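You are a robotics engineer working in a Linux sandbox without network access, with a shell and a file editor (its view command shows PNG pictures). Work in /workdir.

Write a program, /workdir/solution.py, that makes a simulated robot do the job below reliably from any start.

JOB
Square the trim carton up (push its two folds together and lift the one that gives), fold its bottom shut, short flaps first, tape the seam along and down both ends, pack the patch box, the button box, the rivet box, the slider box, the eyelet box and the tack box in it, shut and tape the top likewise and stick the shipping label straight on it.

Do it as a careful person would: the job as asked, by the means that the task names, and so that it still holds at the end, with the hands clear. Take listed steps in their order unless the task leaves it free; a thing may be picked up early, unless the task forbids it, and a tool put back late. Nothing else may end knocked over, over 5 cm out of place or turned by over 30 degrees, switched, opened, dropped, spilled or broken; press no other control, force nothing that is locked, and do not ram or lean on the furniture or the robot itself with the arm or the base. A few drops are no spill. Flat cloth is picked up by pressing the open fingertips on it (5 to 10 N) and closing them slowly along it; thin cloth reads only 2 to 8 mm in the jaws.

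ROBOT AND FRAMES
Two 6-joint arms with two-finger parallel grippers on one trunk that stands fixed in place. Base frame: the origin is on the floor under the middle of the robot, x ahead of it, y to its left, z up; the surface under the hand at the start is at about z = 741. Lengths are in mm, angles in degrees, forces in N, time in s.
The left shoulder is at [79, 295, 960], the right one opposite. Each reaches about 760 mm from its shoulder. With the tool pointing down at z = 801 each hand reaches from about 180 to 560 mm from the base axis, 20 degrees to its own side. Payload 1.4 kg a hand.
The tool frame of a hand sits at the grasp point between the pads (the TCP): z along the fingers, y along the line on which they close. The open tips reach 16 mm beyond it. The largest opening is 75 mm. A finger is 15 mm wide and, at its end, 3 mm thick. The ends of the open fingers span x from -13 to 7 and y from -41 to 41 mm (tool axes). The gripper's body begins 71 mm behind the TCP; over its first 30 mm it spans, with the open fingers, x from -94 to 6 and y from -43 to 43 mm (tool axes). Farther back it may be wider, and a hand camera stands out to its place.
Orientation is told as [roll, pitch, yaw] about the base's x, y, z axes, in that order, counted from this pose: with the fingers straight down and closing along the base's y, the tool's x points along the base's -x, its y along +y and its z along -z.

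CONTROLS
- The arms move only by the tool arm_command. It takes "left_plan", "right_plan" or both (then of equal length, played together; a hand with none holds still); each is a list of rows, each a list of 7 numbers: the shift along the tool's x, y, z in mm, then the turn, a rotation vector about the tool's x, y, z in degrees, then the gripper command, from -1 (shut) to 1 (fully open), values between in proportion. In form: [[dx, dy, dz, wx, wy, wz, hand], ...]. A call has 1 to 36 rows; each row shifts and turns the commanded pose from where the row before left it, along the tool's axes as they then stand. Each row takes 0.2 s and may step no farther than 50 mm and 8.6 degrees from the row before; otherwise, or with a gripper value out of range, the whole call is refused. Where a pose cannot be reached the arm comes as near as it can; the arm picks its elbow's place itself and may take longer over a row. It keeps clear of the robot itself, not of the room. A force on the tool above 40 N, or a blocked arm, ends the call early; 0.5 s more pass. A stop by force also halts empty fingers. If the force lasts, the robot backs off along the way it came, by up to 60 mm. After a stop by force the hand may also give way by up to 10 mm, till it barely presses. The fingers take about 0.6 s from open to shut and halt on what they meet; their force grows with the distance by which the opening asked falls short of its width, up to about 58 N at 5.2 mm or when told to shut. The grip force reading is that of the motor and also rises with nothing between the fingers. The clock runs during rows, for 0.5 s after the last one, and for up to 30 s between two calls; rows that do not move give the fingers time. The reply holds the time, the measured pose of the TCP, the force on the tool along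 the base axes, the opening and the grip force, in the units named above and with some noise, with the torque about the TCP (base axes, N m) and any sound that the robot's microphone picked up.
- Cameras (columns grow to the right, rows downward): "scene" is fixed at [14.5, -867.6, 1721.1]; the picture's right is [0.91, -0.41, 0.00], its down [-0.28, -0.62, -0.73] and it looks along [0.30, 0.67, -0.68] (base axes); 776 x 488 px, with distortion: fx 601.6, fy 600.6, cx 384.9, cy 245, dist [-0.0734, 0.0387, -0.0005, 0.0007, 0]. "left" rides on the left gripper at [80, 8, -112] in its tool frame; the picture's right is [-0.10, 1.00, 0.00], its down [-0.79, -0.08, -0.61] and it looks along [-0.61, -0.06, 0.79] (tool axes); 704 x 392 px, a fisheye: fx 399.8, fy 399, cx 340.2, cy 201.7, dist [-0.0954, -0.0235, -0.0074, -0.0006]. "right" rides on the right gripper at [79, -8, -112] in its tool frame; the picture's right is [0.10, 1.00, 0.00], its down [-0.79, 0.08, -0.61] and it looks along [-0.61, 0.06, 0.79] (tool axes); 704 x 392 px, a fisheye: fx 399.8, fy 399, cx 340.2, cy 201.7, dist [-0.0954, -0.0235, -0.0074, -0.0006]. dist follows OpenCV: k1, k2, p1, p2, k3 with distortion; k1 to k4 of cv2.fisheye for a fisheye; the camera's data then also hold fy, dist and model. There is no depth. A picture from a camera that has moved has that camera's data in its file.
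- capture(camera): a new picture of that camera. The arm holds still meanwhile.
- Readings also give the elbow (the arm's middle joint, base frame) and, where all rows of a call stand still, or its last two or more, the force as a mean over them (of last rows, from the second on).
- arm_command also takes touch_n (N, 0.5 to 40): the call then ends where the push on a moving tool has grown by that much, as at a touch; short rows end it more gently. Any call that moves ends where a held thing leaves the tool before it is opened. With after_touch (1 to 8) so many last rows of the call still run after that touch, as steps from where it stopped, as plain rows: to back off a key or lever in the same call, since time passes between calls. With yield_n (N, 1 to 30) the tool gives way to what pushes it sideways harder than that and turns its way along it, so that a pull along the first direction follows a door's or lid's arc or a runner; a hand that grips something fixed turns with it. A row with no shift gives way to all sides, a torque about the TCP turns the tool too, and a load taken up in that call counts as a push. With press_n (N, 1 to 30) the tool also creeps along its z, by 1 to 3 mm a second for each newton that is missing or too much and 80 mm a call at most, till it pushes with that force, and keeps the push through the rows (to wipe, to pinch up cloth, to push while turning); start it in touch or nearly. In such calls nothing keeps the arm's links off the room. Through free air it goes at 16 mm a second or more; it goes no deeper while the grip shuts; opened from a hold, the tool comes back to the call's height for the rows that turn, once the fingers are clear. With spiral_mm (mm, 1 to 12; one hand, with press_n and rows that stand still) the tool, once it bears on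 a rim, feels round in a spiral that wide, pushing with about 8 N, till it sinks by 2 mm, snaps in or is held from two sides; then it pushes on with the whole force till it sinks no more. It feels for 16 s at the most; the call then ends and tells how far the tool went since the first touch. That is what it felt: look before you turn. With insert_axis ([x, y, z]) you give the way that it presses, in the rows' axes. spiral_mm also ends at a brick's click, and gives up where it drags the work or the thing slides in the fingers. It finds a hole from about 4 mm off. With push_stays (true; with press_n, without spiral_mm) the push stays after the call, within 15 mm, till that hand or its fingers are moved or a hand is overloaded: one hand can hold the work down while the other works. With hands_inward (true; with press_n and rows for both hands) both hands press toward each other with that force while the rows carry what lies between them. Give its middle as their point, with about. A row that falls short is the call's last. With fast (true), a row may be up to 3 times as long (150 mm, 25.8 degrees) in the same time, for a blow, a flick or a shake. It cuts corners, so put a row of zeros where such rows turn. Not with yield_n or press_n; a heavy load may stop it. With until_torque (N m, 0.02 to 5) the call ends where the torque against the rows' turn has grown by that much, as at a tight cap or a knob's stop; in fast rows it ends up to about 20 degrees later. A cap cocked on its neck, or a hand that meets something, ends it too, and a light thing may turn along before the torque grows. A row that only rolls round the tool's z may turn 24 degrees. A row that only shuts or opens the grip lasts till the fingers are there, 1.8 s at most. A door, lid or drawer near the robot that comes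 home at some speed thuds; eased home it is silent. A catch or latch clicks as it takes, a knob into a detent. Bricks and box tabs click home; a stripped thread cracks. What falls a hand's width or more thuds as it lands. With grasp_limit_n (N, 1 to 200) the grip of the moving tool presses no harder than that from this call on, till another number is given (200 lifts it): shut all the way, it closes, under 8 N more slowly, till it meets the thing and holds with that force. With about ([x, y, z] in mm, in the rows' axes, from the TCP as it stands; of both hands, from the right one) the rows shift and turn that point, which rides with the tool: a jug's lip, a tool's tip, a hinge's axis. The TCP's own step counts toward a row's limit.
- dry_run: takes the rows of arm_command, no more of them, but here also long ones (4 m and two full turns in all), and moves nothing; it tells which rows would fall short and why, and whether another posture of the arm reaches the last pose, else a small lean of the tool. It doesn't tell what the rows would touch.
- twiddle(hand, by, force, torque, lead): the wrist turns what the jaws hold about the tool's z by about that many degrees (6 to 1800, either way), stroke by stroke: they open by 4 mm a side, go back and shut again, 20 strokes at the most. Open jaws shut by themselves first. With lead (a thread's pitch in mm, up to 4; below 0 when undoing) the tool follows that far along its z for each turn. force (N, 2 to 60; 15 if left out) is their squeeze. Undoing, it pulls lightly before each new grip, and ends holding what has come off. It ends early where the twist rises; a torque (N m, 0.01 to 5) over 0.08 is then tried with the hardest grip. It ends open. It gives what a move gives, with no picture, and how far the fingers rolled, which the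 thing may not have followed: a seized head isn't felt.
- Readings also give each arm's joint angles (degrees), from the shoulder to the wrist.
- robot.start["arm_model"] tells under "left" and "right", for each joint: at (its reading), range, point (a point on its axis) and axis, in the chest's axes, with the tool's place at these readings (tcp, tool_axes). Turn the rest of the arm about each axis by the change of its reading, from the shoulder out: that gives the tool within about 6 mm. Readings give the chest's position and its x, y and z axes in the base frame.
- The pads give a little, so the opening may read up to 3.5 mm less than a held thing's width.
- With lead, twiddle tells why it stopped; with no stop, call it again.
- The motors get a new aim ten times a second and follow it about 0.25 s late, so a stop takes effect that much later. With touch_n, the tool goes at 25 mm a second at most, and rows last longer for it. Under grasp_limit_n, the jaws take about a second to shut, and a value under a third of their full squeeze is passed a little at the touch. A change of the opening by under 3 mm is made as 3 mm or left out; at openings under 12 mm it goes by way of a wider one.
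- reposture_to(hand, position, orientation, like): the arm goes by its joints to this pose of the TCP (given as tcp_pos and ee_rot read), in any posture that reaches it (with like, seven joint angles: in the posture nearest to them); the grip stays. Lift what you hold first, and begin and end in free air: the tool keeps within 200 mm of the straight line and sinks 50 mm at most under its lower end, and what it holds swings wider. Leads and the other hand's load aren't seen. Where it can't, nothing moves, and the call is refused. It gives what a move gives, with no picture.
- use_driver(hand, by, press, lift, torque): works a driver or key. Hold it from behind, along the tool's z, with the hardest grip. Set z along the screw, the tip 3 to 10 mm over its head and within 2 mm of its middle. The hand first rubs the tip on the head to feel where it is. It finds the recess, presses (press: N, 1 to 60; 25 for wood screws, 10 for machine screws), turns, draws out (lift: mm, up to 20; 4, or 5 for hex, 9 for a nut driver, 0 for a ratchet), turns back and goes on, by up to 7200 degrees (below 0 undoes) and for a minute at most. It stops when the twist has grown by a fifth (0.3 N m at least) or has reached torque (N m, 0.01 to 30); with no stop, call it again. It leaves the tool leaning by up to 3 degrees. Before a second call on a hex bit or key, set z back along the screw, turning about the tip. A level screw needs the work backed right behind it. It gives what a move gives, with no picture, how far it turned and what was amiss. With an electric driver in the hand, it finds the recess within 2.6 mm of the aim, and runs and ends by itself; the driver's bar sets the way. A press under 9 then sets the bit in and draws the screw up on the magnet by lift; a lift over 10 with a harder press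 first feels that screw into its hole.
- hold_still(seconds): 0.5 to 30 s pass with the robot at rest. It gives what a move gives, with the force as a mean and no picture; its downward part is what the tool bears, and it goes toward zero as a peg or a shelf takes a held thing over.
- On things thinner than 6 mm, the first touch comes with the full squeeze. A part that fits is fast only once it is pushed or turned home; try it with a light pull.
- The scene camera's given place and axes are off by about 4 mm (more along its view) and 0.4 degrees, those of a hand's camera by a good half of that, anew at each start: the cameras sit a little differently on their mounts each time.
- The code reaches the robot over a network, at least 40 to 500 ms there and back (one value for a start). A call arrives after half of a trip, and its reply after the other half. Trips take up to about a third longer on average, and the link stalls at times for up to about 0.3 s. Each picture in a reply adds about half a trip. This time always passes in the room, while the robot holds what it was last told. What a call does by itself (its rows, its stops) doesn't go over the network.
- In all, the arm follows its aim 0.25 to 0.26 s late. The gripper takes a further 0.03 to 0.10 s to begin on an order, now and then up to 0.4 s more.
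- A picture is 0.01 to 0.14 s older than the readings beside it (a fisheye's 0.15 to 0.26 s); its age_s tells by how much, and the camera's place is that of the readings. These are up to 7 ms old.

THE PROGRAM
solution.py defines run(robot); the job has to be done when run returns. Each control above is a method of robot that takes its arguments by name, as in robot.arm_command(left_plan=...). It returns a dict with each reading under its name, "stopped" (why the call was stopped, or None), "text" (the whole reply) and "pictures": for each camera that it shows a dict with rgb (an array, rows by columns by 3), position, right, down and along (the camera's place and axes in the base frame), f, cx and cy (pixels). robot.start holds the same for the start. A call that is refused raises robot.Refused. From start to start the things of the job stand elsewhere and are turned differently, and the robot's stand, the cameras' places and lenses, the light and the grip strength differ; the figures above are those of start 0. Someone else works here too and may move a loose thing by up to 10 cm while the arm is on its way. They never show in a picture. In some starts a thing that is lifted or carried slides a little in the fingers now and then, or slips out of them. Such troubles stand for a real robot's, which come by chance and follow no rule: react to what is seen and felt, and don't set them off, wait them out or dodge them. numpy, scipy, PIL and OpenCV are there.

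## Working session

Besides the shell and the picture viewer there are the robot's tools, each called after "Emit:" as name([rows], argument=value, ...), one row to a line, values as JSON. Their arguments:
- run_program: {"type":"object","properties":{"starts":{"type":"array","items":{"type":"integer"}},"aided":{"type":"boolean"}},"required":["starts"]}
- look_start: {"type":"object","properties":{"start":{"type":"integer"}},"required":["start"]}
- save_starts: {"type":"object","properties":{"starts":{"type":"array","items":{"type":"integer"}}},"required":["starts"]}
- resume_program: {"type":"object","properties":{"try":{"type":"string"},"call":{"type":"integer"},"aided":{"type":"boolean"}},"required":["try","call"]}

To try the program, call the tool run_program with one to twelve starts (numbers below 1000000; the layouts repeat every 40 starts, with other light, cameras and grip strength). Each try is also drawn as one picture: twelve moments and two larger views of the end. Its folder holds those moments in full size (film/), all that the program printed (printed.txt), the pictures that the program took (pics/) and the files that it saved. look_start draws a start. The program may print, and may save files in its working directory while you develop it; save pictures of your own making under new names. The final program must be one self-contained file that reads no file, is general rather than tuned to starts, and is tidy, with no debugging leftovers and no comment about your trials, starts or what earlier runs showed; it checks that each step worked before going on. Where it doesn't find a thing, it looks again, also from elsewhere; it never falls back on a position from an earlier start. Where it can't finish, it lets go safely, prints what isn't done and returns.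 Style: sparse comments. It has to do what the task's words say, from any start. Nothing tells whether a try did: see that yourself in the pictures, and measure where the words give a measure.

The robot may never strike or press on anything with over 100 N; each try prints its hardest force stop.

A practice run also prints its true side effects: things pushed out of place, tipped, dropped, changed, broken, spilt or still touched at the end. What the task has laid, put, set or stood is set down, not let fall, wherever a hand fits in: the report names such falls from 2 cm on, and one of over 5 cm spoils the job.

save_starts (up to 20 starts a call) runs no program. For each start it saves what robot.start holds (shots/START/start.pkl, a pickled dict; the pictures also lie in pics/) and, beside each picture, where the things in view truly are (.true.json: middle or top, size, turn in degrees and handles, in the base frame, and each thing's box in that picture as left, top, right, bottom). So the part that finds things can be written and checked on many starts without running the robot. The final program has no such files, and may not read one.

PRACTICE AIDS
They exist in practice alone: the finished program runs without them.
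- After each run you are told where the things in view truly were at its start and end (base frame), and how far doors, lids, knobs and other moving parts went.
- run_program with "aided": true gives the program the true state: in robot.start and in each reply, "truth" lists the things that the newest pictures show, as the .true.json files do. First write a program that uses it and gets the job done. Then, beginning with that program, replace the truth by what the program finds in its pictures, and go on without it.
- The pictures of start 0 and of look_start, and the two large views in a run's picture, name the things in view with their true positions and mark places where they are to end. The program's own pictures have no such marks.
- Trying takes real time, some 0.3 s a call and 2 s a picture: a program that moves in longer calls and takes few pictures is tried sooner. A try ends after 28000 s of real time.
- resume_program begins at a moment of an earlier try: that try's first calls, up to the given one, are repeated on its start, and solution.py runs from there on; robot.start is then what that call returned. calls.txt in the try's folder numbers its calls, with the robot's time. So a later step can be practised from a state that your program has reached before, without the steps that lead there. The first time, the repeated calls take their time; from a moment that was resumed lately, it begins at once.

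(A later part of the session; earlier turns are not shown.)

View /workdir/tmp/m.png

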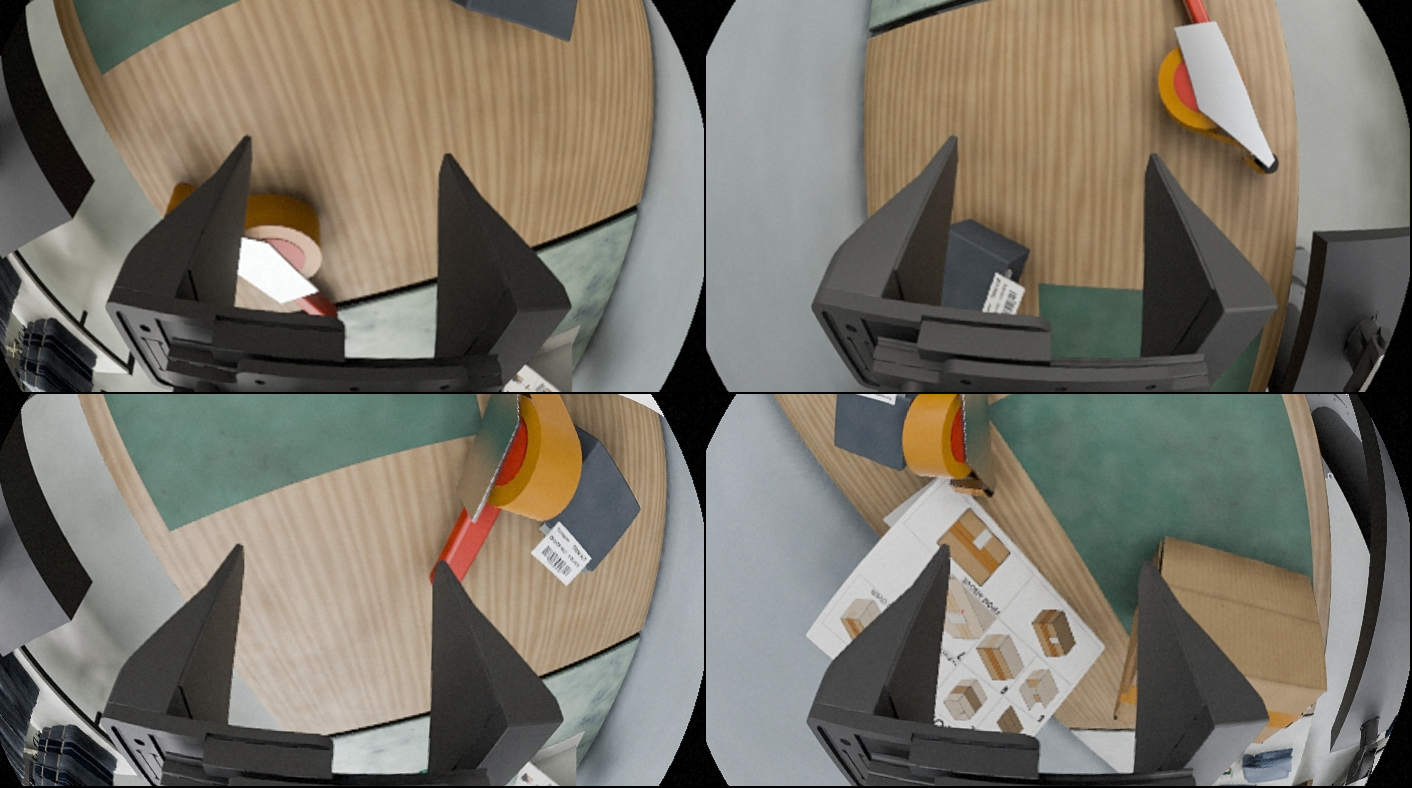

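```bash
cd /workdir/tmp && export OMP_NUM_THREADS=1 && cat > e1.py <<'E'
from ed import *
sub('src/d_see.py','if distance([spot], others) > 18]','if distance([spot], others) > 8]')
sub('src/h_boxes.py','half + 25) for centre, R, half in room["gun"]]','half + 35) for centre, R, half in room["gun"]]')
between('src/e_grips.py','    return way, block(edge - side','def approach(','''    flat = block(edge - side * half[2] + EZ * half[1], half[[0, 2, 1]], R)
    return way, flat if half[0] > half[2] else block(flat[0], half[[2, 0, 1]], R @ rz(90))


def box_nudge(box, lean, spin):
    """The pose with the flank of the shut fingertips on a box, as nothing else of them grips it; then the way off it."""
    R = rz(spin) @ turn(EX, lean) @ R_DOWN
    pose = box[0] + EZ * box[2][2] - R @ TIP, R
    return [pose, raised(pose, 30), back(raised(pose, 30), 60)]


''')
between('src/h_boxes.py','    def lay_flat(self','    def intrusion(self','''    def rolling_grip(self, box):
        """The room, and the best hand and flip, for rolling a box that has tipped over back onto a broad side."""
        options = [(-99, None)]
        for s, flip in itertools.product(SIDES, (1, -1)):
            way, goal = box_roll(box, flip)
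            if self.has_room(goal):
                options.append((self.arms.ease(s, [back(way[0], 85), *way, back(way[-1], 70)], 0), (s, flip)))
        return max(options, key=lambda option: option[0])

    def next_grip(self, box):
        return self.rolling_grip(box) if is_tipped(box) else self.packing_grip(box)

    def lay_flat(self, name, s, flip):
        self.grasp(s, name, (0, flip, 40, 0))
        way, goal = box_roll(self.boxes[name], flip)
        self.arms.go(step=10, **{s: way[1:]})
        self.leave_box(s, name, goal)

    def plan_nudge(self, box):
        """The hand, its slant and the shift that drag a box to where it can be gripped; or None."""
        arms = self.arms
        slants = [(lean * sign, spin) for lean in (55, 42, 65, 28) for sign in (1, -1) for spin in range(0, 360, 15)]
        for far, aside in itertools.product((45, 75, 105), (0, 30, -30, 60, -60, 90, -90, 135, -135)):
            way = rz(aside) @ unit(V(420, 330, 0) - box[0] * V(1, 1, 0))
            nearly, goal = ((box[0] + way * length, *box[1:]) for length in (far - 15, far))
            with arms.supposing(OPEN):
                helps = self.has_room(goal) and any(self.free_grips(nearly))
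            for s in SIDES if helps else ():
                with arms.supposing(SHUT):
                    room, how = arms.easiest(s, ((how, box_nudge(box, *how) + box_nudge(goal, *how)) for how in slants), 15)
                if room > 6:
                    note("nudge %s %s from %s to %s room %.0f" % (s, how, box[0][:2], goal[0][:2], room))
                    return s, how, way * far
        return None

    def nudge(self, name):
        """Drags a box that no hand can grip; tells whether there is room for that."""
        arms, guess = self.arms, self.boxes[name]
        self.mind_boxes(name)
        plan = self.plan_nudge(guess)
        if not plan:
            return False
        (s, how, shift), self.handled = plan, name
        self.mind_boxes()
        self.park(OTHER[s])
        arms.travel(grip=SHUT, still=4, **{s: box_nudge(guess, *how)[2]})
        box = self.see_box(s, name, guess)
        if norm((box[0] - guess[0])[:2]) < 15:
            goal = box[0] + shift, *box[1:]
            start, end = box_nudge(box, *how), box_nudge(goal, *how)
            arms.reach(s, start[1], 2)
            arms.go(step=6, **{s: [arms.bend(s, pose, unit(shift) * pull - EZ * 5, TIP) for pose, pull in ((start[0], 0), (end[0], 2))]})
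            arms.go(step=12, **{s: end[1:] + end[2:] * 2})
            self.see_box(s, name, goal)
        self.mind_boxes()
        self.handled = None
        return True

''')
sub('src/h_boxes.py','(min(room, self.packing_grip(goal)[0]), (s, how, goal))','(min(room, self.next_grip(goal)[0]), (s, how, goal))')
between('src/h_boxes.py','            tipped = self.boxes[name][2][2]','        raise Failed("the %s cannot be reached"','''            with self.arms.supposing(OPEN):
                room, how = self.next_grip(self.boxes[name])
            if room < 6:
                if not self.free([name]):
                    break
            elif is_tipped(self.boxes[name]):
                self.lay_flat(name, *how)
            else:
                self.put_in(name, self.pick("left", name, how))
''')
sub('src/b_shapes.py','''def gun_blocks(''','''def is_tipped(box):
    return box[2][2] > box[2].min()


def gun_blocks(''')
E
python3 e1.py; cat > q13.py <<'E'
from st import *
import time
job=jobat('094_start21',562); a=job.arms
print({n:(I(b[0][:2]),I(b[2]*2)) for n,b in job.boxes.items()}, job.table.near, job.table.left)
for name in ('button box','eyelet box'):
  for k in range(3):
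    job.mind_boxes(name); t=time.time()
    with a.supposing(OPEN):
        print(name, 'roll', job.next_grip(job.boxes[name]))
        if job.next_grip(job.boxes[name])[0]>6: break
        plan=job.plan_shift(name)
    print('  shift',plan and (plan[:2],I(plan[2][0]),heading(plan[2][1][:,0])),'%.1fs'%(time.time()-t))
    if plan: job.boxes[name]=plan[2]
# where can a box be rolled at all?
a.room['boxes']=[]
for half in (V(22.5,17,32.5),V(32.5,17,22.5),V(27.5,14,20)):
  print(half)
  for x in range(300,641,40):
    with a.supposing(OPEN): print(x,' '.join('%3d'%job.rolling_grip(block(V(x,400,TABLE+half[2]),half,rz(yaw)))[0] for yaw in range(0,180,15)))
E
python3 q13.py
```

```text
{'rivet box': ('469,341', '60,42,30'), 'slider box': ('330,476', '60,42,30'), 'tack box': ('360,322', '55,40,28'), 'eyelet box': ('518,437', '40,28,55'), 'button box': ('495,404', '45,34,65')} 268.0 517.0
button box roll (-99, None)
  shift (('left', (0, -1, 35, 0)), '410,460,774', -150.0) 9.2s
button box roll (6.527901886092977, ('left', -1))
eyelet box roll (-99, None)
  shift (('left', (1, 1, 0, 0)), '510,400,768', 15.000000000000002) 8.9s
eyelet box roll (-0.11270245373748367, ('left', -1))
  shift (('left', (0, 1, 0, 0)), '530,320,768', 0.0) 9.9s
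eyelet box roll (-4.490943937913016, ('left', 1))
  shift (('left', (0, 1, 0, 0)), '510,400,768', 15.000000000000002) 11.6s
[22.5 17.  32.5]
300  10 -15  -2  12   3  -4 -10 -15 -16 -11  -5   2
340 -16   0   4   4  -6 -99 -99 -99 -99 -99 -18  -3
380   0   0   9  -6 -36 -45 -54 -62 -57 -48 -39 -15
420  -4   1   0 -26 -36 -99 -99 -99 -99 -99 -37 -27
460 -11   3 -13 -99 -99 -99 -99 -99 -99 -99 -99 -99
500 -99   0 -99 -99 -99 -99 -99 -99 -99 -99 -99 -99
540 -99 -99 -99 -99 -99 -99 -99 -99 -99 -99 -99 -99
580 -99 -99 -99 -99 -99 -99 -99 -99 -99 -99 -99 -99
620 -99 -99 -99 -99 -99 -99 -99 -99 -99 -99 -99 -99
[32.5 17.  22.5]
300 -99 -99  -2  12   8 -16  -3  -7  -7  -4 -16 -99
340 -16   0   4   9   0 -10 -22 -99 -99 -18  -7   1
380   0   0  11   0 -17 -45 -54 -62 -57 -48 -39  -5
420   2   1   4 -26 -36 -99 -99 -99 -99 -99 -37 -27
460 -10   3 -13 -99 -99 -99 -99 -99 -99 -99 -99 -25
500 -16   1 -99 -99 -99 -99 -99 -99 -99 -99 -99 -99
540 -99 -99 -99 -99 -99 -99 -99 -99 -99 -99 -99 -99
580 -99 -99 -99 -99 -99 -99 -99 -99 -99 -99 -99 -99
620 -99 -99 -99 -99 -99 -99 -99 -99 -99 -99 -99 -99
[27.5 14.  20. ]
300 -99 -15  -2  12  10 -19  -1  -4  -4  -2 -19   9
340 -16   0   4  11   1  -7 -15 -23 -21 -13  -4   4
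380   0   0  11   2 -12 -45 -54 -62 -57 -48 -39  -3
420   4   1   7 -14 -36 -99 -99 -99 -99 -99 -37 -27
460  -5   3  -7 -26 -99 -99 -99 -99 -99 -99 -99 -24
500 -14   4 -99 -99 -99 -99 -99 -99 -99 -99 -99 -99
540 -99 -99 -99 -99 -99 -99 -99 -99 -99 -99 -99 -99
580 -99 -99 -99 -99 -99 -99 -99 -99 -99 -99 -99 -99
620 -99 -99 -99 -99 -99 -99 -99 -99 -99 -99 -99 -99
```

```bash
cd /workdir/tmp && export OMP_NUM_THREADS=1 && cat > e1.py <<'E'
from ed import *
sub('src/e_grips.py','def box_roll(box, flip):','def box_roll(box, flip, lean):')
sub('src/e_grips.py','box_grip(box, 0, flip, 40)','box_grip(box, 0, flip, lean)')
sub('src/e_grips.py','EZ * angle / 24 + T @ (p - edge), T @ H) for angle in (0, 24, 48, 72)','EZ * angle / 20 + T @ (p - edge), T @ H) for angle in (0, 21, 42, 62)')
between('src/h_boxes.py','        """The room, and the best hand and flip','    def next_grip','''        """The room, and the best hand and grip, for rolling a box that has tipped over back onto a broad side."""
        options = [(-99, None)]
        for s, flip, lean in itertools.product(SIDES, (1, -1), (40, 50, 30)):
            way, goal = box_roll(box, flip, lean)
            if self.has_room(goal):
                options.append((self.arms.ease(s, [back(way[0], 85), *way, back(way[-1], 70)], 0), (s, flip, lean)))
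        return max(options, key=lambda option: option[0])

''')
sub('src/h_boxes.py','''name, s, flip):
        self.grasp(s, name, (0, flip, 40, 0))
        way, goal = box_roll(self.boxes[name], flip)''','''name, s, flip, lean):
        self.grasp(s, name, (0, flip, lean, 0))
        way, goal = box_roll(self.boxes[name], flip, lean)''')
E
python3 e1.py; sed -i 's/for half in (V(22.5,17,32.5),V(32.5,17,22.5),V(27.5,14,20))/for half in (V(22.5,17,32.5),V(27.5,14,20))/; s/range(300,641,40)/range(300,581,40)/' q13.py; python3 q13.py
```

```text
{'rivet box': ('469,341', '60,42,30'), 'slider box': ('330,476', '60,42,30'), 'tack box': ('360,322', '55,40,28'), 'eyelet box': ('518,437', '40,28,55'), 'button box': ('495,404', '45,34,65')} 268.0 517.0
button box roll (-99, None)
  shift (('left', (0, -1, 35, 0)), '410,420,774', 0.0) 0.2s
button box roll (12.66492483504554, ('left', -1, 50))
eyelet box roll (-99, None)
  shift (('left', (1, -1, 0, 0)), '490,460,768', -150.0) 19.7s
eyelet box roll (6.927844394166257, ('left', -1, 50))
[22.5 17.  32.5]
300  14  -5   9  12  15  -3  -7  -3  -3   0   8  17
340   7  10  15  15  20 -12  -3   0  -6  -2  16  22
380   3  10  11  19  14 -12 -52 -62 -38   7  11   1
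420   9  10  11  12   4  -5 -53 -63 -53  -7   2  -5
460   4  10  11   0 -31 -99 -99 -99 -99 -99 -30  -5
500   3   5  -2 -99 -99 -99 -99 -99 -99 -99 -99 -99
540 -99 -99 -99 -99 -99 -99 -99 -99 -99 -99 -99 -99
580 -99 -99 -99 -99 -99 -99 -99 -99 -99 -99 -99 -99
[27.5 14.  20. ]
300 -99  -5   9  18  10 -12   0  -3  -4  -1   3  19
340  14  10  15  21  21  -6 -14  -5  -4 -12  15  21
380  10  10  15  19  20   0  -7 -10  -8  11  18   1
420  15  10  16  19  12   6 -18  -2   2   6  11   4
460   9  11  11   9  -1 -99 -99 -99 -99 -99   0  -5
500  11   9   8 -99 -99 -99 -99 -99 -99 -99 -99 -20
540 -99  -2 -99 -99 -99 -99 -99 -99 -99 -99 -99 -99
580 -99 -99 -99 -99 -99 -99 -99 -99 -99 -99 -99 -99
```

```bash
cd /workdir && W=120 ./lg.sh 094 56 "== 16" "== 17" | grep -E "roll|KEY|bare|TROUBLE|watch" | sed 's/ w 2[0-9.]*//; s/, /,/g' | head -90
```

```text
#572 roll (-155,-49,-3) at -153,5,-56 F 0,0,1 lean -4
#573 roll (-138,-49,-3,2) at -136,1,-50 F 2,0,0 lean -4
#574 roll (-136,-49,-3,5) at -139,3,-51 F 5,0,0 lean -4
#575 roll (-136,-39,-3,5,1) at -138,2,-42 F 5,0,2 lean -4
#576 roll (-136,-27,-3,5,1) at -139,2,-29 F 5,0,1 lean -4
#577 roll (-136,-12,-2,5,1) at -139,-3,-10 F 5,0,1 lean -3
#578 roll (-136,-6,-1,1.5,1) at -132,-5,0 F 1,0,0 lean -3
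#579 roll (-135,10,1,1,0) at -124,-1,10 F 0,1,1 lean -2
#580 roll (-122,13,3,1,-2) at -103,6,11 F 0,0,-2 lean -1
  KEY #581 heard snap,rip
#581 roll (-110,12,4,1,-7) at -94,7,10 F 1,-1,-8 lean 0
#582 roll (-80,12,6,1,-8) at -71,3,10 F 1,-1,-9 lean 4
#583 roll (-48,12,7,1,-10) at -46,2,11 F 1,-1,-11 lean 6
#585 roll (-10,12,9,1,-8) at -7,-2,11 F 1,-1,-8 lean 8
#586 roll (30,12,15,1,-7) at 34,-3,11 F 1,0,-7 lean 13
  KEY #587 heard snap
#587 roll (65,12,24,1,-7) at 70,-1,11 F 0,0,-7 lean 22
#588 roll (92,12,33,1,-6) at 94,-2,10 F 1,1,-4 lean 32
#589 roll (108,12,40,0,-5) at 102,0,11 F 1,1,-2 lean 40
#590 roll (124,10,47,0,-2) at 118,-3,11 F 2,2,1 lean 47
#591 roll (136,-4,51) at 132,-7,1 F 2,2,2 lean 50
#592 roll (136,-22,52) at 137,-4,-16 F 1,1,1 lean 51
#593 roll (134,-22,52,-2) at 135,-3,-20 F -1,1,1 lean 51
#594 roll (134,-24,52,-5,-1) at 138,3,-27 F -4,1,0 lean 51
#595 roll (134,-35,51,-6,-2) at 141,5,-39 F -6,-1,-2 lean 50
#596 roll (134,-46,47,-6,-2) at 142,5,-55 F -7,-2,-2 lean 47
  KEY #597 heard snap,rip
#597 roll (134,-46,42,-4,-1) at 138,1,-55 F -4,-1,0 lean 42
  KEY #598 heard snap
#598 roll (134,-46,38) at 136,-8,-46 F 0,0,0 lean 38
#599 roll (155,-46,38) at 155,-2,-44 F 0,1,0 lean 38
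#600 roll (170,-36,38) at 166,-1,-34 F 1,2,1 lean 38
#613 watch C 421,-58,794 yaw 50 up 0,0,100 sh 92 fl 90,96,90,96|90,102,90,103 e 0,-1,1 -0.5 sh -0 fl 0,-1,0,0 sup 32,0,7
#616 bare False sup 40,39,40,38
#619 bare True sup 0,1,1,17
#619 TROUBLE the tape does not hold along the seam and down both ends tape:1903 sup 0,1,1,17
#625 watch C 422,-57,794 yaw 50 up 0,0,100 sh 93 fl 90,96,89,96|90,102,90,103 e 0,0,1 -0.3 sh 0 fl 0,-1,-1,0 sup 30,0,16
#640 roll (-155,-49,-3) at -155,4,-56 F 0,0,1 lean -4
#641 roll (-138,-49,-3,2) at -136,4,-51 F 2,0,0 lean -5
#642 roll (-136,-49,-3,5) at -140,3,-51 F 5,0,0 lean -4
#643 roll (-136,-39,-3,5,1) at -139,-1,-39 F 5,0,1 lean -4
#644 roll (-136,-27,-3,5,1) at -139,0,-28 F 5,1,1 lean -4
#645 roll (-136,-12,-2,5,1) at -139,-2,-11 F 5,1,1 lean -3
#646 roll (-136,-6,-1,1.5,1) at -130,-7,3 F 1,1,0 lean -2
#647 roll (-135,10,1,1,0) at -122,2,9 F 0,1,1 lean -2
#648 roll (-122,13,3,1,-2) at -105,7,10 F 0,0,-2 lean -1
#649 roll (-110,12,4,1,-7) at -96,4,9 F 1,0,-7 lean 1
#650 roll (-80,12,6,1,-8) at -69,1,10 F 1,0,-8 lean 4
#651 roll (-48,12,7,1,-10) at -45,2,10 F 1,0,-10 lean 5
#653 roll (-10,12,9,1,-8) at -6,-2,10 F 1,0,-7 lean 8
#654 roll (30,12,15,1,-7) at 35,-2,10 F 1,1,-6 lean 14
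#655 roll (65,12,24,1,-7) at 69,1,10 F 0,0,-6 lean 23
#656 roll (92,12,33,1,-6) at 94,-3,10 F 1,1,-4 lean 32
#657 roll (108,12,40,0,-5) at 102,0,10 F 1,1,-2 lean 40
#658 roll (124,10,47,0,-2) at 118,-2,10 F 1,2,1 lean 47
#659 roll (136,-4,51) at 133,-4,-1 F 1,1,2 lean 50
#660 roll (136,-22,52) at 137,-8,-16 F 1,2,1 lean 51
#661 roll (134,-22,52,-2) at 135,-2,-21 F -1,2,1 lean 51
#662 roll (134,-24,52,-5,-1) at 139,5,-27 F -5,0,0 lean 51
#663 roll (134,-35,51,-6,-2) at 140,7,-39 F -7,-1,-2 lean 51
#664 roll (134,-46,47,-6,-2) at 141,4,-56 F -6,-1,-1 lean 47
  KEY #665 heard snap,rip,snap,rip,snap,rip,snap,rip
#665 roll (134,-46,42,-4,-1) at 138,-2,-53 F -4,0,-1 lean 42
  KEY #666 heard snap
#666 roll (134,-46,38) at 136,-11,-45 F 1,2,1 lean 38
#667 roll (155,-46,38) at 153,1,-47 F 1,3,2 lean 38
#668 roll (170,-36,38) at 169,-3,-34 F 1,2,1 lean 38
#681 watch C 421,-58,794 yaw 50 up 0,0,100 sh 92 fl 90,96,90,96|90,102,90,103 e 0,0,1 -0.3 sh -0 fl 0,0,0,0 sup 41,0,71
#684 bare False sup 39,38,38,37
#687 bare False sup 0,35,36,35
```

```bash
cd /workdir && for a in "26 #608 #617" "55 #605 #614" "29 #299 #309"; do set -- $a; echo "-- $1"; W=120 ./lg.sh 094 $1 "^$2" "^$3" | sed 's/ w 2[0-9.]*//; s/, /,/g'; done; cat tmp/vi.py; cat tmp/rs.py
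```

```text
-- 26
#608 roll (124,10,47,0,-2) at 124,-6,7 F 0,1,0 lean 46
#609 roll (136,-4,51) at 139,-4,-3 F 0,0,1 lean 50
#610 roll (136,-22,52) at 141,-8,-16 F 0,0,0 lean 50
#611 roll (134,-22,52,-2) at 136,-2,-21 F -1,1,0 lean 51
#612 roll (134,-24,52,-5,-1) at 137,0,-23 F -4,1,-1 lean 51
#613 roll (134,-35,51,-6,-2) at 139,7,-40 F -6,-1,-2 lean 51
  KEY #614 heard rip,snap,rip
#614 roll (134,-46,47,-6,-2) at 140,6,-57 F -6,-1,-2 lean 47
#615 roll (134,-46,42,-4,-1) at 139,0,-56 F -4,-1,-1 lean 42
  KEY #616 heard snap
#616 roll (134,-46,38,-4,-1) at 141,0,-55 F -5,-1,-2 lean 38
#617 roll (134,-46,34) at 141,-10,-48 F -1,0,-1 lean 34
-- 55
#605 roll (124,10,47,0,-2) at 126,-3,7 F 0,0,-1 lean 46
#606 roll (136,-4,51) at 136,-5,1 F 0,0,0 lean 50
#607 roll (136,-22,52) at 142,-7,-18 F -1,0,0 lean 51
#608 roll (134,-22,52,-2) at 135,1,-22 F -2,0,0 lean 52
#609 roll (134,-24,52,-5,-1) at 138,2,-25 F -5,0,-1 lean 51
#610 roll (134,-35,51,-6,-2) at 140,5,-36 F -7,-1,-3 lean 51
  KEY #611 heard rip,snap,rip
#611 roll (134,-46,47,-6,-2) at 141,6,-58 F -7,-2,-2 lean 48
#612 roll (134,-46,42,-4,-1) at 139,0,-56 F -4,-1,-1 lean 42
  KEY #613 heard snap
#613 roll (134,-46,38,-4,-1) at 140,0,-54 F -5,-1,-2 lean 39
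#614 roll (134,-46,34) at 142,-10,-47 F -1,-1,-1 lean 33
-- 29
#299 roll (65,12,24,1,-7) at 69,1,18 F 0,-1,-7 lean 23
#300 roll (92,12,33,1,-6) at 93,2,17 F 0,0,-6 lean 32
#301 roll (108,12,40,0,-5) at 104,3,16 F 0,0,-4 lean 40
#302 roll (124,10,47,0,-2) at 124,-2,14 F 0,0,-1 lean 46
#303 roll (136,-4,51) at 142,-10,6 F 0,1,0 lean 49
#304 roll (136,-22,52) at 146,-6,-18 F -1,0,0 lean 49
#305 roll (134,-22,52,-2) at 146,-5,-22 F -2,1,1 lean 49
  KEY #306 heard snap,rip
#306 roll (134,-24,52,-5,-1) at 135,9,-27 F -4,1,0 lean 52
#307 roll (134,-35,51,-6,-2) at 138,9,-33 F -7,-2,-3 lean 51
#308 roll (134,-46,47,-6,-2) at 137,6,-55 F -6,-1,-1 lean 48
  KEY #309 heard snap
#309 roll (134,-46,42,-4,-1) at 137,2,-56 F -4,-1,-1 lean 43
from lib import *
ims=[]
for f in sorted(glob.glob('/workdir/runs/%s_start*/see_*_inspect.pkl'%sys.argv[1])):
    _,(v,),(C,way)=load(f); a=np.arange(-75,75,0.6); 
    top=np.array([[C.top()+C.seam*way*u+C.across*x*way for x in a] for u in np.arange(60,123,0.6)]); wall=np.array([[C.top()+C.seam*way*123.3+C.across*x*way-EZ*z for x in a] for z in np.arange(0,90,0.6)])
    im=v.sample(np.vstack([top,wall])).copy(); 
    for z in (0,25,50): cv2.line(im,(0,int(105+z/0.6)),(12,int(105+z/0.6)),(0,255,255))
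    cv2.putText(im,name(f)[4:]+' %d'%way,(2,12),0,0.45,(255,255,255)); ims.append(im)
save('m.png',ims,6,0.8)
import glob,re,sys
for d in sorted(sum((glob.glob('/workdir/runs/%s_start*'%r) for r in sys.argv[1].split(',')),[])):
    L=open(d+'/log.txt').read().split('over the seam')[1:]
    for seg in L:
        out=[];snap=False
        for l in seg.split('\n'):
            if 'snap' in l: snap=True
            m=re.match(r'#\d+ roll \((.*?)\) at (\S+)',l)
            if m: out.append(('*' if snap else '')+m[2]); snap=False
            if l.startswith('=='): break
        a,b=map(int,sys.argv[2:4])
        print(d.split('/')[-1].replace('_start',':').ljust(7),' '.join(x.ljust(12) for x in out[a:b]))
```

```bash
cd /workdir/tmp && cat > rs2.py <<'E'
import glob,re,sys
for d in sorted(sum((glob.glob('/workdir/runs/%s_start*'%r) for r in sys.argv[1].split(',')),[])):
    L=open(d+'/log.txt').read().split('over the seam')[1:]
    for k,seg in enumerate(L):
        out=[];snap='';bare=[]
        for l in seg.split('\n'):
            if 'snap' in l: snap=''.join(w.strip()[0] for w in l.split('heard')[1].split(','))
            m=re.match(r'#(\d+) roll \((.*?)\) at (\S+)',l)
            if m and snap: out.append('%s:%s@%s'%(snap,m[2].replace(' ',''),m[3])); snap=''
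            m=re.match(r'#\d+ bare \w+ sup (\S+)',l)
            if m: bare.append(m[1])
            if l.startswith('=='): break
        odd=len(out)!=1 or any(int(x)<20 for b in bare for x in b.split(','))
        if odd or len(sys.argv)>2: print(d.split('/')[-1].replace('_start',':').ljust(7),k,' '.join(out),'|',' '.join(bare))
        else: print('.',end='')
E
python3 rs2.py 088,090,092,094; echo; sed -n 260,272p ../src/d_see.py
```

```text
.088:0   1 sr:-136,-42,-3,5,1@-137,-1,-44 sr:134,-62,47,-6,-2@142,0,-68 | 
...088:11  1 srsr:-136,-56,-3,5@-136,4,-58 sr:-136,-42,-3,5,1@-136,2,-44 sr:134,-62,47,-6,-2@140,2,-69 | 
.088:15  1 sr:-136,-42,-3,5,1@-137,0,-44 sr:134,-62,47,-6,-2@145,2,-71 | 
..088:3   1 sr:-136,-42,-3,5,1@-137,1,-45 sr:134,-62,47,-6,-2@140,1,-69 | 
..088:5   1 srsr:-136,-56,-3,5@-137,2,-57 sr:-136,-42,-3,5,1@-136,-2,-44 sr:134,-62,47,-6,-2@142,2,-66 | 
.....090:10  1 s:134,-46,38,-4,-1@139,-1,-53 | 38,38,36,36 0,35,35,35
.090:12  1 sr:-136,-40,-3,5,1@-136,2,-44 sr:-10,12,9,1,-8@-39,45,-49 | 
.090:13  1 rsr:134,-46,47,-6,-2@141,6,-58 s:134,-46,38,-4,-1@142,1,-56 | 36,36,36,34 0,0,32,31
.090:14  1 rsr:134,-46,47,-6,-2@145,4,-56 s:134,-46,38,-4,-1@146,0,-52 | 37,37,37,36 0,0,0,29
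.090:18  1 rsr:134,-46,47,-6,-2@136,5,-57 sr:134,-46,42,-4,-1@134,-1,-56 s:134,-46,38@139,-11,-49 | 35,35,34,33 0,0,27,26
.090:2   1 s:134,-46,38,-4,-1@139,-1,-54 | 40,38,39,40 0,36,37,35
.090:4   1 s:134,-46,38,-4,-1@139,-1,-54 | 35,35,35,33 0,31,31,31
090:57  0 s:30,12,15,1,-7@36,-2,8 s:134,-46,38,-4,-1@127,1,-55 | 
090:57  1  | 
.090:57  3 srsr:134,-46,42,-4,-1@136,0,-57 s:134,-46,38@139,-8,-50 | 38,38,37,37 0,0,34,36
.090:9   1 rsr:134,-46,47,-6,-2@141,3,-58 sr:134,-46,42,-4,-1@140,-3,-56 s:134,-46,38@138,-11,-47 | 36,36,37,35 0,0,30,31
092:20  0  | 
092:20  1 sr:-136,-6,-1,1.5,1@-97,-6,5 s:134,-46,38,-4,-1@125,2,-54 | 40,39,39,39 17,14,29,28
092:20  2  | 
..092:23  1 rsr:134,-46,47,-6,-2@141,5,-58 sr:134,-46,42,-4,-1@139,1,-56 s:134,-46,38@137,-8,-48 | 41,40,39,39 0,0,35,33
.092:24  1 s:134,-46,38,-4,-1@140,-1,-53 | 40,39,39,39 0,33,34,33
.092:25  1 s:134,-46,38,-4,-1@143,0,-56 | 41,40,39,39 0,35,31,31
092:26  0 sr:134,-24,52,-5,-1@137,7,-27 s:134,-46,38,-4,-1@139,1,-51 | 
.092:27  1 s:134,-46,38,-4,-1@141,0,-51 | 40,39,38,38 0,34,33,34
.092:28  1 s:134,-46,38,-4,-1@138,-1,-54 | 39,39,38,37 0,0,34,34
.094:20  0 s:134,-46,38,-4,-1@129,1,-56 | 40,39,0,0 5,26,29,29
094:20  1 s:134,-46,38,-4,-1@126,0,-55 | 41,40,39,0
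..094:26  1 rsr:134,-46,47,-6,-2@140,6,-57 s:134,-46,38,-4,-1@141,0,-55 | 40,39,38,39 0,0,34,35
094:29  0 sr:134,-24,52,-5,-1@135,9,-27 s:134,-46,42,-4,-1@137,2,-56 | 1,37,35,36
094:29  1 s:134,-46,38,-4,-1@132,1,-57 | 38,37,35,0
094:29  2 s:134,-46,38,-4,-1@139,-1,-53 | 39,39,38,38 0,0,0,32
094:41  0 s:134,-46,38,-4,-1@129,1,-55 | 39,0,0,0
094:41  1 s:134,-46,38,-4,-1@139,0,-53 | 40,39,40,37 0,33,34,33
094:43  0 s:134,-46,38,-4,-1@134,0,-53 | 38,38,35,0
..094:45  1 s:134,-46,38,-4,-1@139,-1,-52 | 40,40,40,38 0,33,33,33
.094:55  1 rsr:134,-46,47,-6,-2@141,6,-58 s:134,-46,38,-4,-1@140,0,-54 | 39,38,38,38 0,31,29,30
.094:56  1 sr:-110,12,4,1,-7@-94,7,10 s:65,12,24,1,-7@70,-1,11 sr:134,-46,42,-4,-1@138,1,-55 s:134,-46,38@136,-8,-46 | 40,39,40,38 0,1,1,17
094:56  2 srsrsrsr:134,-46,42,-4,-1@138,-2,-53 s:134,-46,38@136,-11,-45 | 39,38,38,37 0,35,36,35

    note("   support %s" % I(V(edges, paint, share) * 100))
    return (edges - 0.02 * wide) * (paint > -0.3 and share > 0.15), carton_of(shape)


def bare_end(view, carton, out):
    """Whether the middle of an end wall is seen to lack tape, which is richer in colour than the card beside it."""
    points = np.array([[carton.top() + out * (LONG + BOARD) - EZ * down + carton.across * aside for aside in (-42, -12, -5, 5, 12, 42)]
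                       for down in (14, 24, 34, 44)])
    rich = hsv(view.sample(points, blur(view.rgb, 1.5)) * view.gain)[1]
    seen = (evidence(view, 1, (points - view.p) @ view.R, LAYER["any"]) > 0.5).all(1)
    note("   support %s" % I(100 * (np.median(rich[:, 1:-1], 1) - rich[:, [0, -1]].min(1)) * seen))
    return (np.median(rich[:, 1:-1], 1) - rich[:, [0, -1]].min(1) < 0.1)[seen].any()
```

```bash
cd /workdir/tmp && cat > rs3.py <<'E'
import glob,re,sys
keys=sys.argv[2:]
for d in sorted(sum((glob.glob('/workdir/runs/%s_start*'%r) for r in sys.argv[1].split(',')),[])):
    L=open(d+'/log.txt').read().split('over the seam')[1:]
    for k,seg in enumerate(L):
        out={};snap=''
        for l in seg.split('\n'):
            if 'snap' in l: snap='*'
            m=re.match(r'#(\d+) roll \((.*?)\) at (\S+)',l)
            if m: out[m[2].replace(' ','')]=snap+m[3]; snap=''
            if l.startswith('=='): break
        print(d.split('/')[-1].replace('_start',':').ljust(6),k,' '.join(next((v for r,v in out.items() if r.startswith(x)),'').ljust(11) for x in keys))
E
python3 rs3.py 092,094 30, 92, 108, 124, 136,-4 136,-22 134,-22 134,-24 134,-35 134,-46,47
```

```text
092:20 0 37,-3,8     100,-4,8    110,-2,8    130,-4,6    136,-4,5                                                               
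092:20 1 38,-4,7     101,-1,8    110,0,8     131,-5,6    137,-6,5    137,-4,-19  134,2,-22   129,7,-25   127,9,-35   127,3,-54  
092:20 2 38,-3,8     101,-4,8    108,1,8     130,-2,3    135,-4,-2   137,-6,-14                                                 
092:21 0 36,-2,9     97,-2,8     106,0,9     127,-5,4    138,-6,6    137,-5,-19  134,-1,-22  130,4,-27   134,7,-36   134,4,-54  
092:23 0 38,-3,5     100,0,5     111,-1,5    133,-8,5    138,-5,3    139,-3,-18  133,0,-20   135,3,-25   125,12,-35  126,5,-52  
092:23 1 37,-1,7     95,-2,7     104,1,7     126,-6,5    134,-6,0    139,-7,-17  137,1,-23   138,1,-23   140,3,-36   *141,5,-58 
092:24 0 34,-2,7     97,-2,7     108,0,7     131,-8,4    138,-6,4    138,-2,-20  134,-2,-20  130,5,-26   131,7,-36   132,4,-54  
092:24 1 38,0,7      98,-3,6     107,1,6     128,-5,3    136,-6,-1   140,-6,-16  135,-1,-18  137,2,-27   140,5,-37   140,5,-57  
092:25 0 37,-1,8     102,-1,6    110,0,6     136,-9,5    141,-6,5    141,-2,-18  140,-1,-25  135,7,-25   134,5,-34   134,4,-55  
092:25 1 39,-2,6     100,-2,4    109,1,4     128,-6,2    137,-6,-1   140,-7,-17  138,-2,-20  139,0,-23   141,6,-39   142,5,-58  
092:26 0 36,-1,17    98,1,16     105,4,15    124,-2,14   141,-6,4    143,-5,-18  143,-4,-23  *137,7,-27  139,7,-34   139,4,-52  
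092:27 0 36,-2,8     102,-2,8    110,-1,8    131,-8,7    136,-4,5    136,-2,-18  136,0,-22   130,8,-25   132,5,-36   132,1,-55  
092:27 1 38,-5,7     99,-2,7     102,-1,6    124,-4,6    133,-5,0    137,-6,-16  138,1,-22   140,3,-28   142,3,-36   142,1,-56  
092:28 0 37,0,7      99,-2,6     110,-1,6    132,-5,1    141,-7,5    140,-4,-18  134,0,-21   134,5,-26   130,9,-37   131,6,-56  
092:28 1 36,-2,5     96,-2,5     104,1,5     127,-4,0    135,-7,-1   138,-6,-17  133,1,-21   135,4,-25   137,5,-38   138,5,-57  
092:29 0 37,-1,10    98,0,9      108,1,9     129,-7,5    139,-7,3    137,-4,-18  138,-1,-22  135,3,-25   130,10,-35  131,5,-53  
094:20 0 35,-2,7     100,-3,7    108,-2,8    129,-4,3    135,-3,1    137,-4,-18  134,1,-23   128,7,-25   131,5,-36   131,2,-55  
094:20 1 35,-3,9     100,-3,9    109,0,9     129,-6,7    134,-4,6    135,-3,-17  134,2,-25   132,6,-27   128,10,-34  128,3,-48  
094:21 0 36,-2,9     100,0,9     109,1,8     131,-5,1    137,-8,4    138,-4,-18  135,-1,-22  132,4,-24   135,7,-35   136,3,-56  
094:26 0 37,-2,11    97,-1,11    108,2,10    132,-6,5    141,-9,4    141,-1,-18  138,0,-20   133,7,-25   136,5,-37   136,3,-55  
094:26 1 40,-2,10    95,1,9      102,3,9     124,-6,7    139,-4,-3   141,-8,-16  136,-2,-21  137,0,-23   139,7,-40   *140,6,-57 
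094:29 0 33,-1,18    93,2,17     104,3,16    124,-2,14   142,-10,6   146,-6,-18  146,-5,-22  *135,9,-27  138,9,-33   137,6,-55  
094:29 1 36,-2,12    101,2,11    107,2,10    132,-7,6    140,-8,4    140,-2,-18  140,-2,-20  135,6,-26   131,10,-37  131,4,-55  
094:29 2 39,-1,6     100,-2,5    107,0,5     128,-6,2    136,-7,1    139,-7,-15  134,-1,-20  136,2,-25   137,5,-37   139,4,-57  
094:41 0 38,-1,6     102,-2,5    112,-1,5    133,-6,5    139,-7,3    140,-3,-19  134,0,-21   135,2,-25   127,10,-36  129,4,-52  
094:41 1 39,-2,6     99,-2,5     105,1,5     129,-5,1    137,-5,-1   139,-7,-16  133,0,-20   136,2,-25   137,6,-37   138,4,-56  
094:43 0 35,-3,12    99,-2,12    107,2,12    124,-4,11   140,-7,4    140,-3,-18  137,-1,-21  132,8,-27   133,6,-35   134,3,-54  
094:43 1 38,0,7      95,-2,7     105,0,7     129,-4,1    136,-6,-1   139,-9,-16  132,2,-22   134,4,-25   136,6,-36   137,3,-56  
094:45 0 38,-2,11    99,-1,11    108,1,11    130,-5,8    137,-4,4    138,-4,-19  138,0,-24   137,4,-28   134,8,-35   134,4,-52  
094:45 1 38,0,6      101,-3,6    109,1,6     127,-4,3    135,-5,-2   140,-6,-17  134,-1,-20  138,2,-26   140,6,-37   140,4,-56  
094:55 0 35,-2,9     99,-2,9     107,-1,9    132,-4,4    137,-5,1    138,-3,-18  132,0,-20   129,6,-24   120,11,-36  123,6,-53  
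094:55 1 34,-1,10    95,-2,9     104,2,9     126,-3,7    136,-5,1    142,-7,-18  135,1,-22   138,2,-25   140,5,-36   *141,6,-58 
094:56 0 39,-3,8     98,-1,8     108,0,9     130,-6,6    137,-7,5    137,-3,-18  134,1,-22   137,3,-26   125,11,-35  127,5,-51  
094:56 1 34,-3,11    94,-2,10    102,0,11    118,-3,11   132,-7,1    137,-4,-16  135,-3,-20  138,3,-27   141,5,-39   142,5,-55  
094:56 2 35,-2,10    94,-3,10    102,0,10    118,-2,10   133,-4,-1   137,-8,-16  135,-2,-21  139,5,-27   140,7,-39   141,4,-56  
```

```bash
cd /workdir/tmp && python3 rs3.py 092,094 -138, -136,-49 -136,-39 -136,-27 -136,-12 -136,-6 -135, -122 -110 -80 ; python3 vi.py 094
```

```text
092:20 0 -133,1,-52  -136,2,-52  -137,2,-38  -137,1,-26  -137,1,-11  -126,-8,-1  -117,4,5    -102,6,6    -91,6,6     -68,1,6    
092:20 1 -137,6,-51  -139,5,-52  -139,3,-39  -139,-1,-20 -128,-7,3   *-97,-6,5   -113,2,5    -100,9,6    -92,9,5     -64,2,5    
092:20 2 -137,3,-51  -138,3,-49  -138,1,-41  -138,0,-31  -137,-3,-14 -127,-7,-1  -116,1,8    -98,7,7     -90,4,6     -66,4,6    
092:21 0 -133,5,-52  -136,5,-51  -135,2,-35  -136,1,-19  -136,-2,-8  -125,-11,0  -119,-3,9   -99,8,7     -91,7,7     -68,2,7    
092:23 0 -133,3,-52  -137,6,-52  -136,1,-38  -136,-1,-24 -130,-6,-3  -124,-9,0   -114,6,6    -98,9,5     -87,6,4     -60,3,4    
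092:23 1 -134,3,-53  -138,4,-52  -137,-1,-41 -137,-2,-30 -137,-1,-13 -126,-7,-1  -115,3,9    -100,8,8    -91,4,7     -64,2,7    
092:24 0 -132,3,-51  -136,4,-51  -136,2,-37  -136,1,-22  -136,0,-11  -127,-7,-2  -118,-2,6   -99,8,7     -92,6,7     -68,1,7    
092:24 1 -133,1,-50  -137,3,-51  -136,0,-41  -136,0,-29  -136,-3,-14 -124,-8,1   -113,5,8    -99,8,7     -88,8,6     -62,2,6    
092:25 0 -131,6,-51  -135,7,-51  -135,2,-36  -135,0,-19  -134,-3,-7  -124,-7,0   -116,0,7    -98,6,8     -92,5,8     -67,2,8    
092:25 1 -133,3,-50  -136,3,-50  -136,2,-43  -135,-1,-30 -135,-2,-14 -124,-8,-1  -115,2,9    -99,10,6    -91,6,5     -68,2,6    
092:26 0 -132,4,-51  -137,5,-51  -136,1,-38  -136,-2,-26 -136,-1,-11 -131,-5,-4  -125,0,8    -120,2,14               -75,0,16   
092:27 0 -132,5,-52  -136,5,-52  -136,1,-36  -136,0,-23  -137,0,-10  -129,-7,-2  -120,0,7    -101,5,9    -94,3,8     -65,0,8    
092:27 1 -133,2,-49  -137,3,-50  -137,2,-43  -137,0,-32  -137,-2,-15 -131,-5,-7  -123,-6,11  -102,8,7    -92,8,7     -71,8,6    
092:28 0 -131,4,-52  -134,5,-51  -134,0,-38  -134,0,-24  -132,-4,-6  -122,-7,-1  -112,4,5    -95,7,5     -88,6,5     -66,2,5    
092:28 1 -133,3,-49  -136,2,-49  -136,0,-44  -136,0,-31  -136,-3,-16 -126,-6,-2  -116,2,7    -98,8,4     -89,5,4     -62,2,5    
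092:29 0 -131,5,-51  -134,5,-52  -134,1,-38  -134,2,-22  -135,-1,-10 -128,-7,-3  -119,-4,7   -99,4,9     -92,5,9     -69,0,9    
094:20 0 -134,3,-50  -138,3,-50  -138,3,-41  -137,-1,-24 -134,-3,-4  -128,-6,-1  -123,0,5    -103,7,6    -93,6,5     -69,2,6    
094:20 1 -135,3,-53  -139,4,-52  -139,4,-36  -139,0,-19  -127,-10,5  -103,-5,8   -115,5,7    -99,6,7     -93,6,7     -67,3,7    
094:21 0 -132,2,-52  -136,4,-51  -135,4,-41  -136,2,-20  -131,-3,0   -125,-7,0   -117,1,6    -99,7,7     -91,5,8     -67,-3,8   
094:26 0 -133,4,-52  -137,5,-51  -136,1,-35  -136,-2,-19 -137,-1,-11 -130,-4,-1  -121,-4,8   -102,5,10   -95,4,11    -72,2,11   
094:26 1 -136,2,-49  -139,2,-49  -138,1,-42  -139,0,-30  -139,-2,-13 -132,-7,-3  -119,1,9    -101,7,9    -96,5,9     -72,2,9    
094:29 0 -130,5,-53  -134,6,-52  -134,3,-36  -134,2,-20  -98,-4,4    -91,-16,19  -111,-4,18  -106,6,18   -102,6,18   -77,0,18   
094:29 1 -133,3,-52  -136,7,-50  -136,3,-35  -136,2,-18  -136,-1,-6  -128,-8,1   -122,-2,7   -105,3,11   -97,2,11    -73,0,11   
094:29 2 -133,2,-53  -136,4,-53  -135,1,-41  -135,1,-30  -136,-2,-12 -122,-8,1   -114,4,9    -98,9,5     -88,5,5     -63,4,5    
094:41 0 -134,3,-51  -136,4,-51  -136,3,-38  -136,2,-24  -131,-6,-2  -125,-6,1   -117,2,6    -101,6,6    -89,7,6     -66,2,6    
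094:41 1 -134,1,-50  -137,2,-50  -137,1,-42  -138,2,-31  -138,-2,-13 -127,-7,-1  -115,3,8    -99,7,7     -90,7,6     -62,2,6    
094:43 0 -132,5,-52  -136,5,-51  -136,1,-40  -136,1,-23  -136,-1,-12 -131,-5,-4  -122,-4,8   -102,4,11   -95,5,11    -73,1,11   
094:43 1 -135,2,-52  -139,3,-50  -139,2,-42  -139,0,-30  -139,-3,-11 -128,-6,0   -116,4,8    -101,7,6    -94,6,6     -68,2,6    
094:45 0 -134,5,-52  -136,6,-52  -136,1,-35  -136,0,-20  -136,-1,-7  -131,-5,-3  -122,-3,8   -102,4,11   -94,5,11    -70,1,11   
094:45 1 -135,2,-50  -137,3,-50  -138,1,-43  -137,-1,-29 -138,-2,-13 -127,-6,0   -116,1,10   -97,9,6     -88,6,5     -61,3,6    
094:55 0 -135,3,-51  -138,3,-51  -138,1,-39  -137,2,-26  -132,-6,1   -122,-8,5   -114,3,7    -100,7,7    -93,8,7     -68,3,7    
094:55 1 -136,3,-52  -139,2,-51  -139,2,-44  -139,1,-30  -138,-3,-11 -130,-6,-1  -119,2,8    -102,7,8    -95,5,8     -70,1,9    
094:56 0 -133,7,-52  -137,7,-52  -137,1,-35  -137,-2,-17 -131,-9,1   -126,-6,2   -118,3,7    -101,6,8    -90,7,7     -65,2,7    
094:56 1 -136,1,-50  -139,3,-51  -138,2,-42  -139,2,-29  -139,-3,-10 -132,-5,0   -124,-1,10  -103,6,11   *-94,7,10   -71,3,10   
094:56 2 -136,4,-51  -140,3,-51  -139,-1,-39 -139,0,-28  -139,-2,-11 -130,-7,3   -122,2,9    -105,7,10   -96,4,9     -69,1,10   
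```

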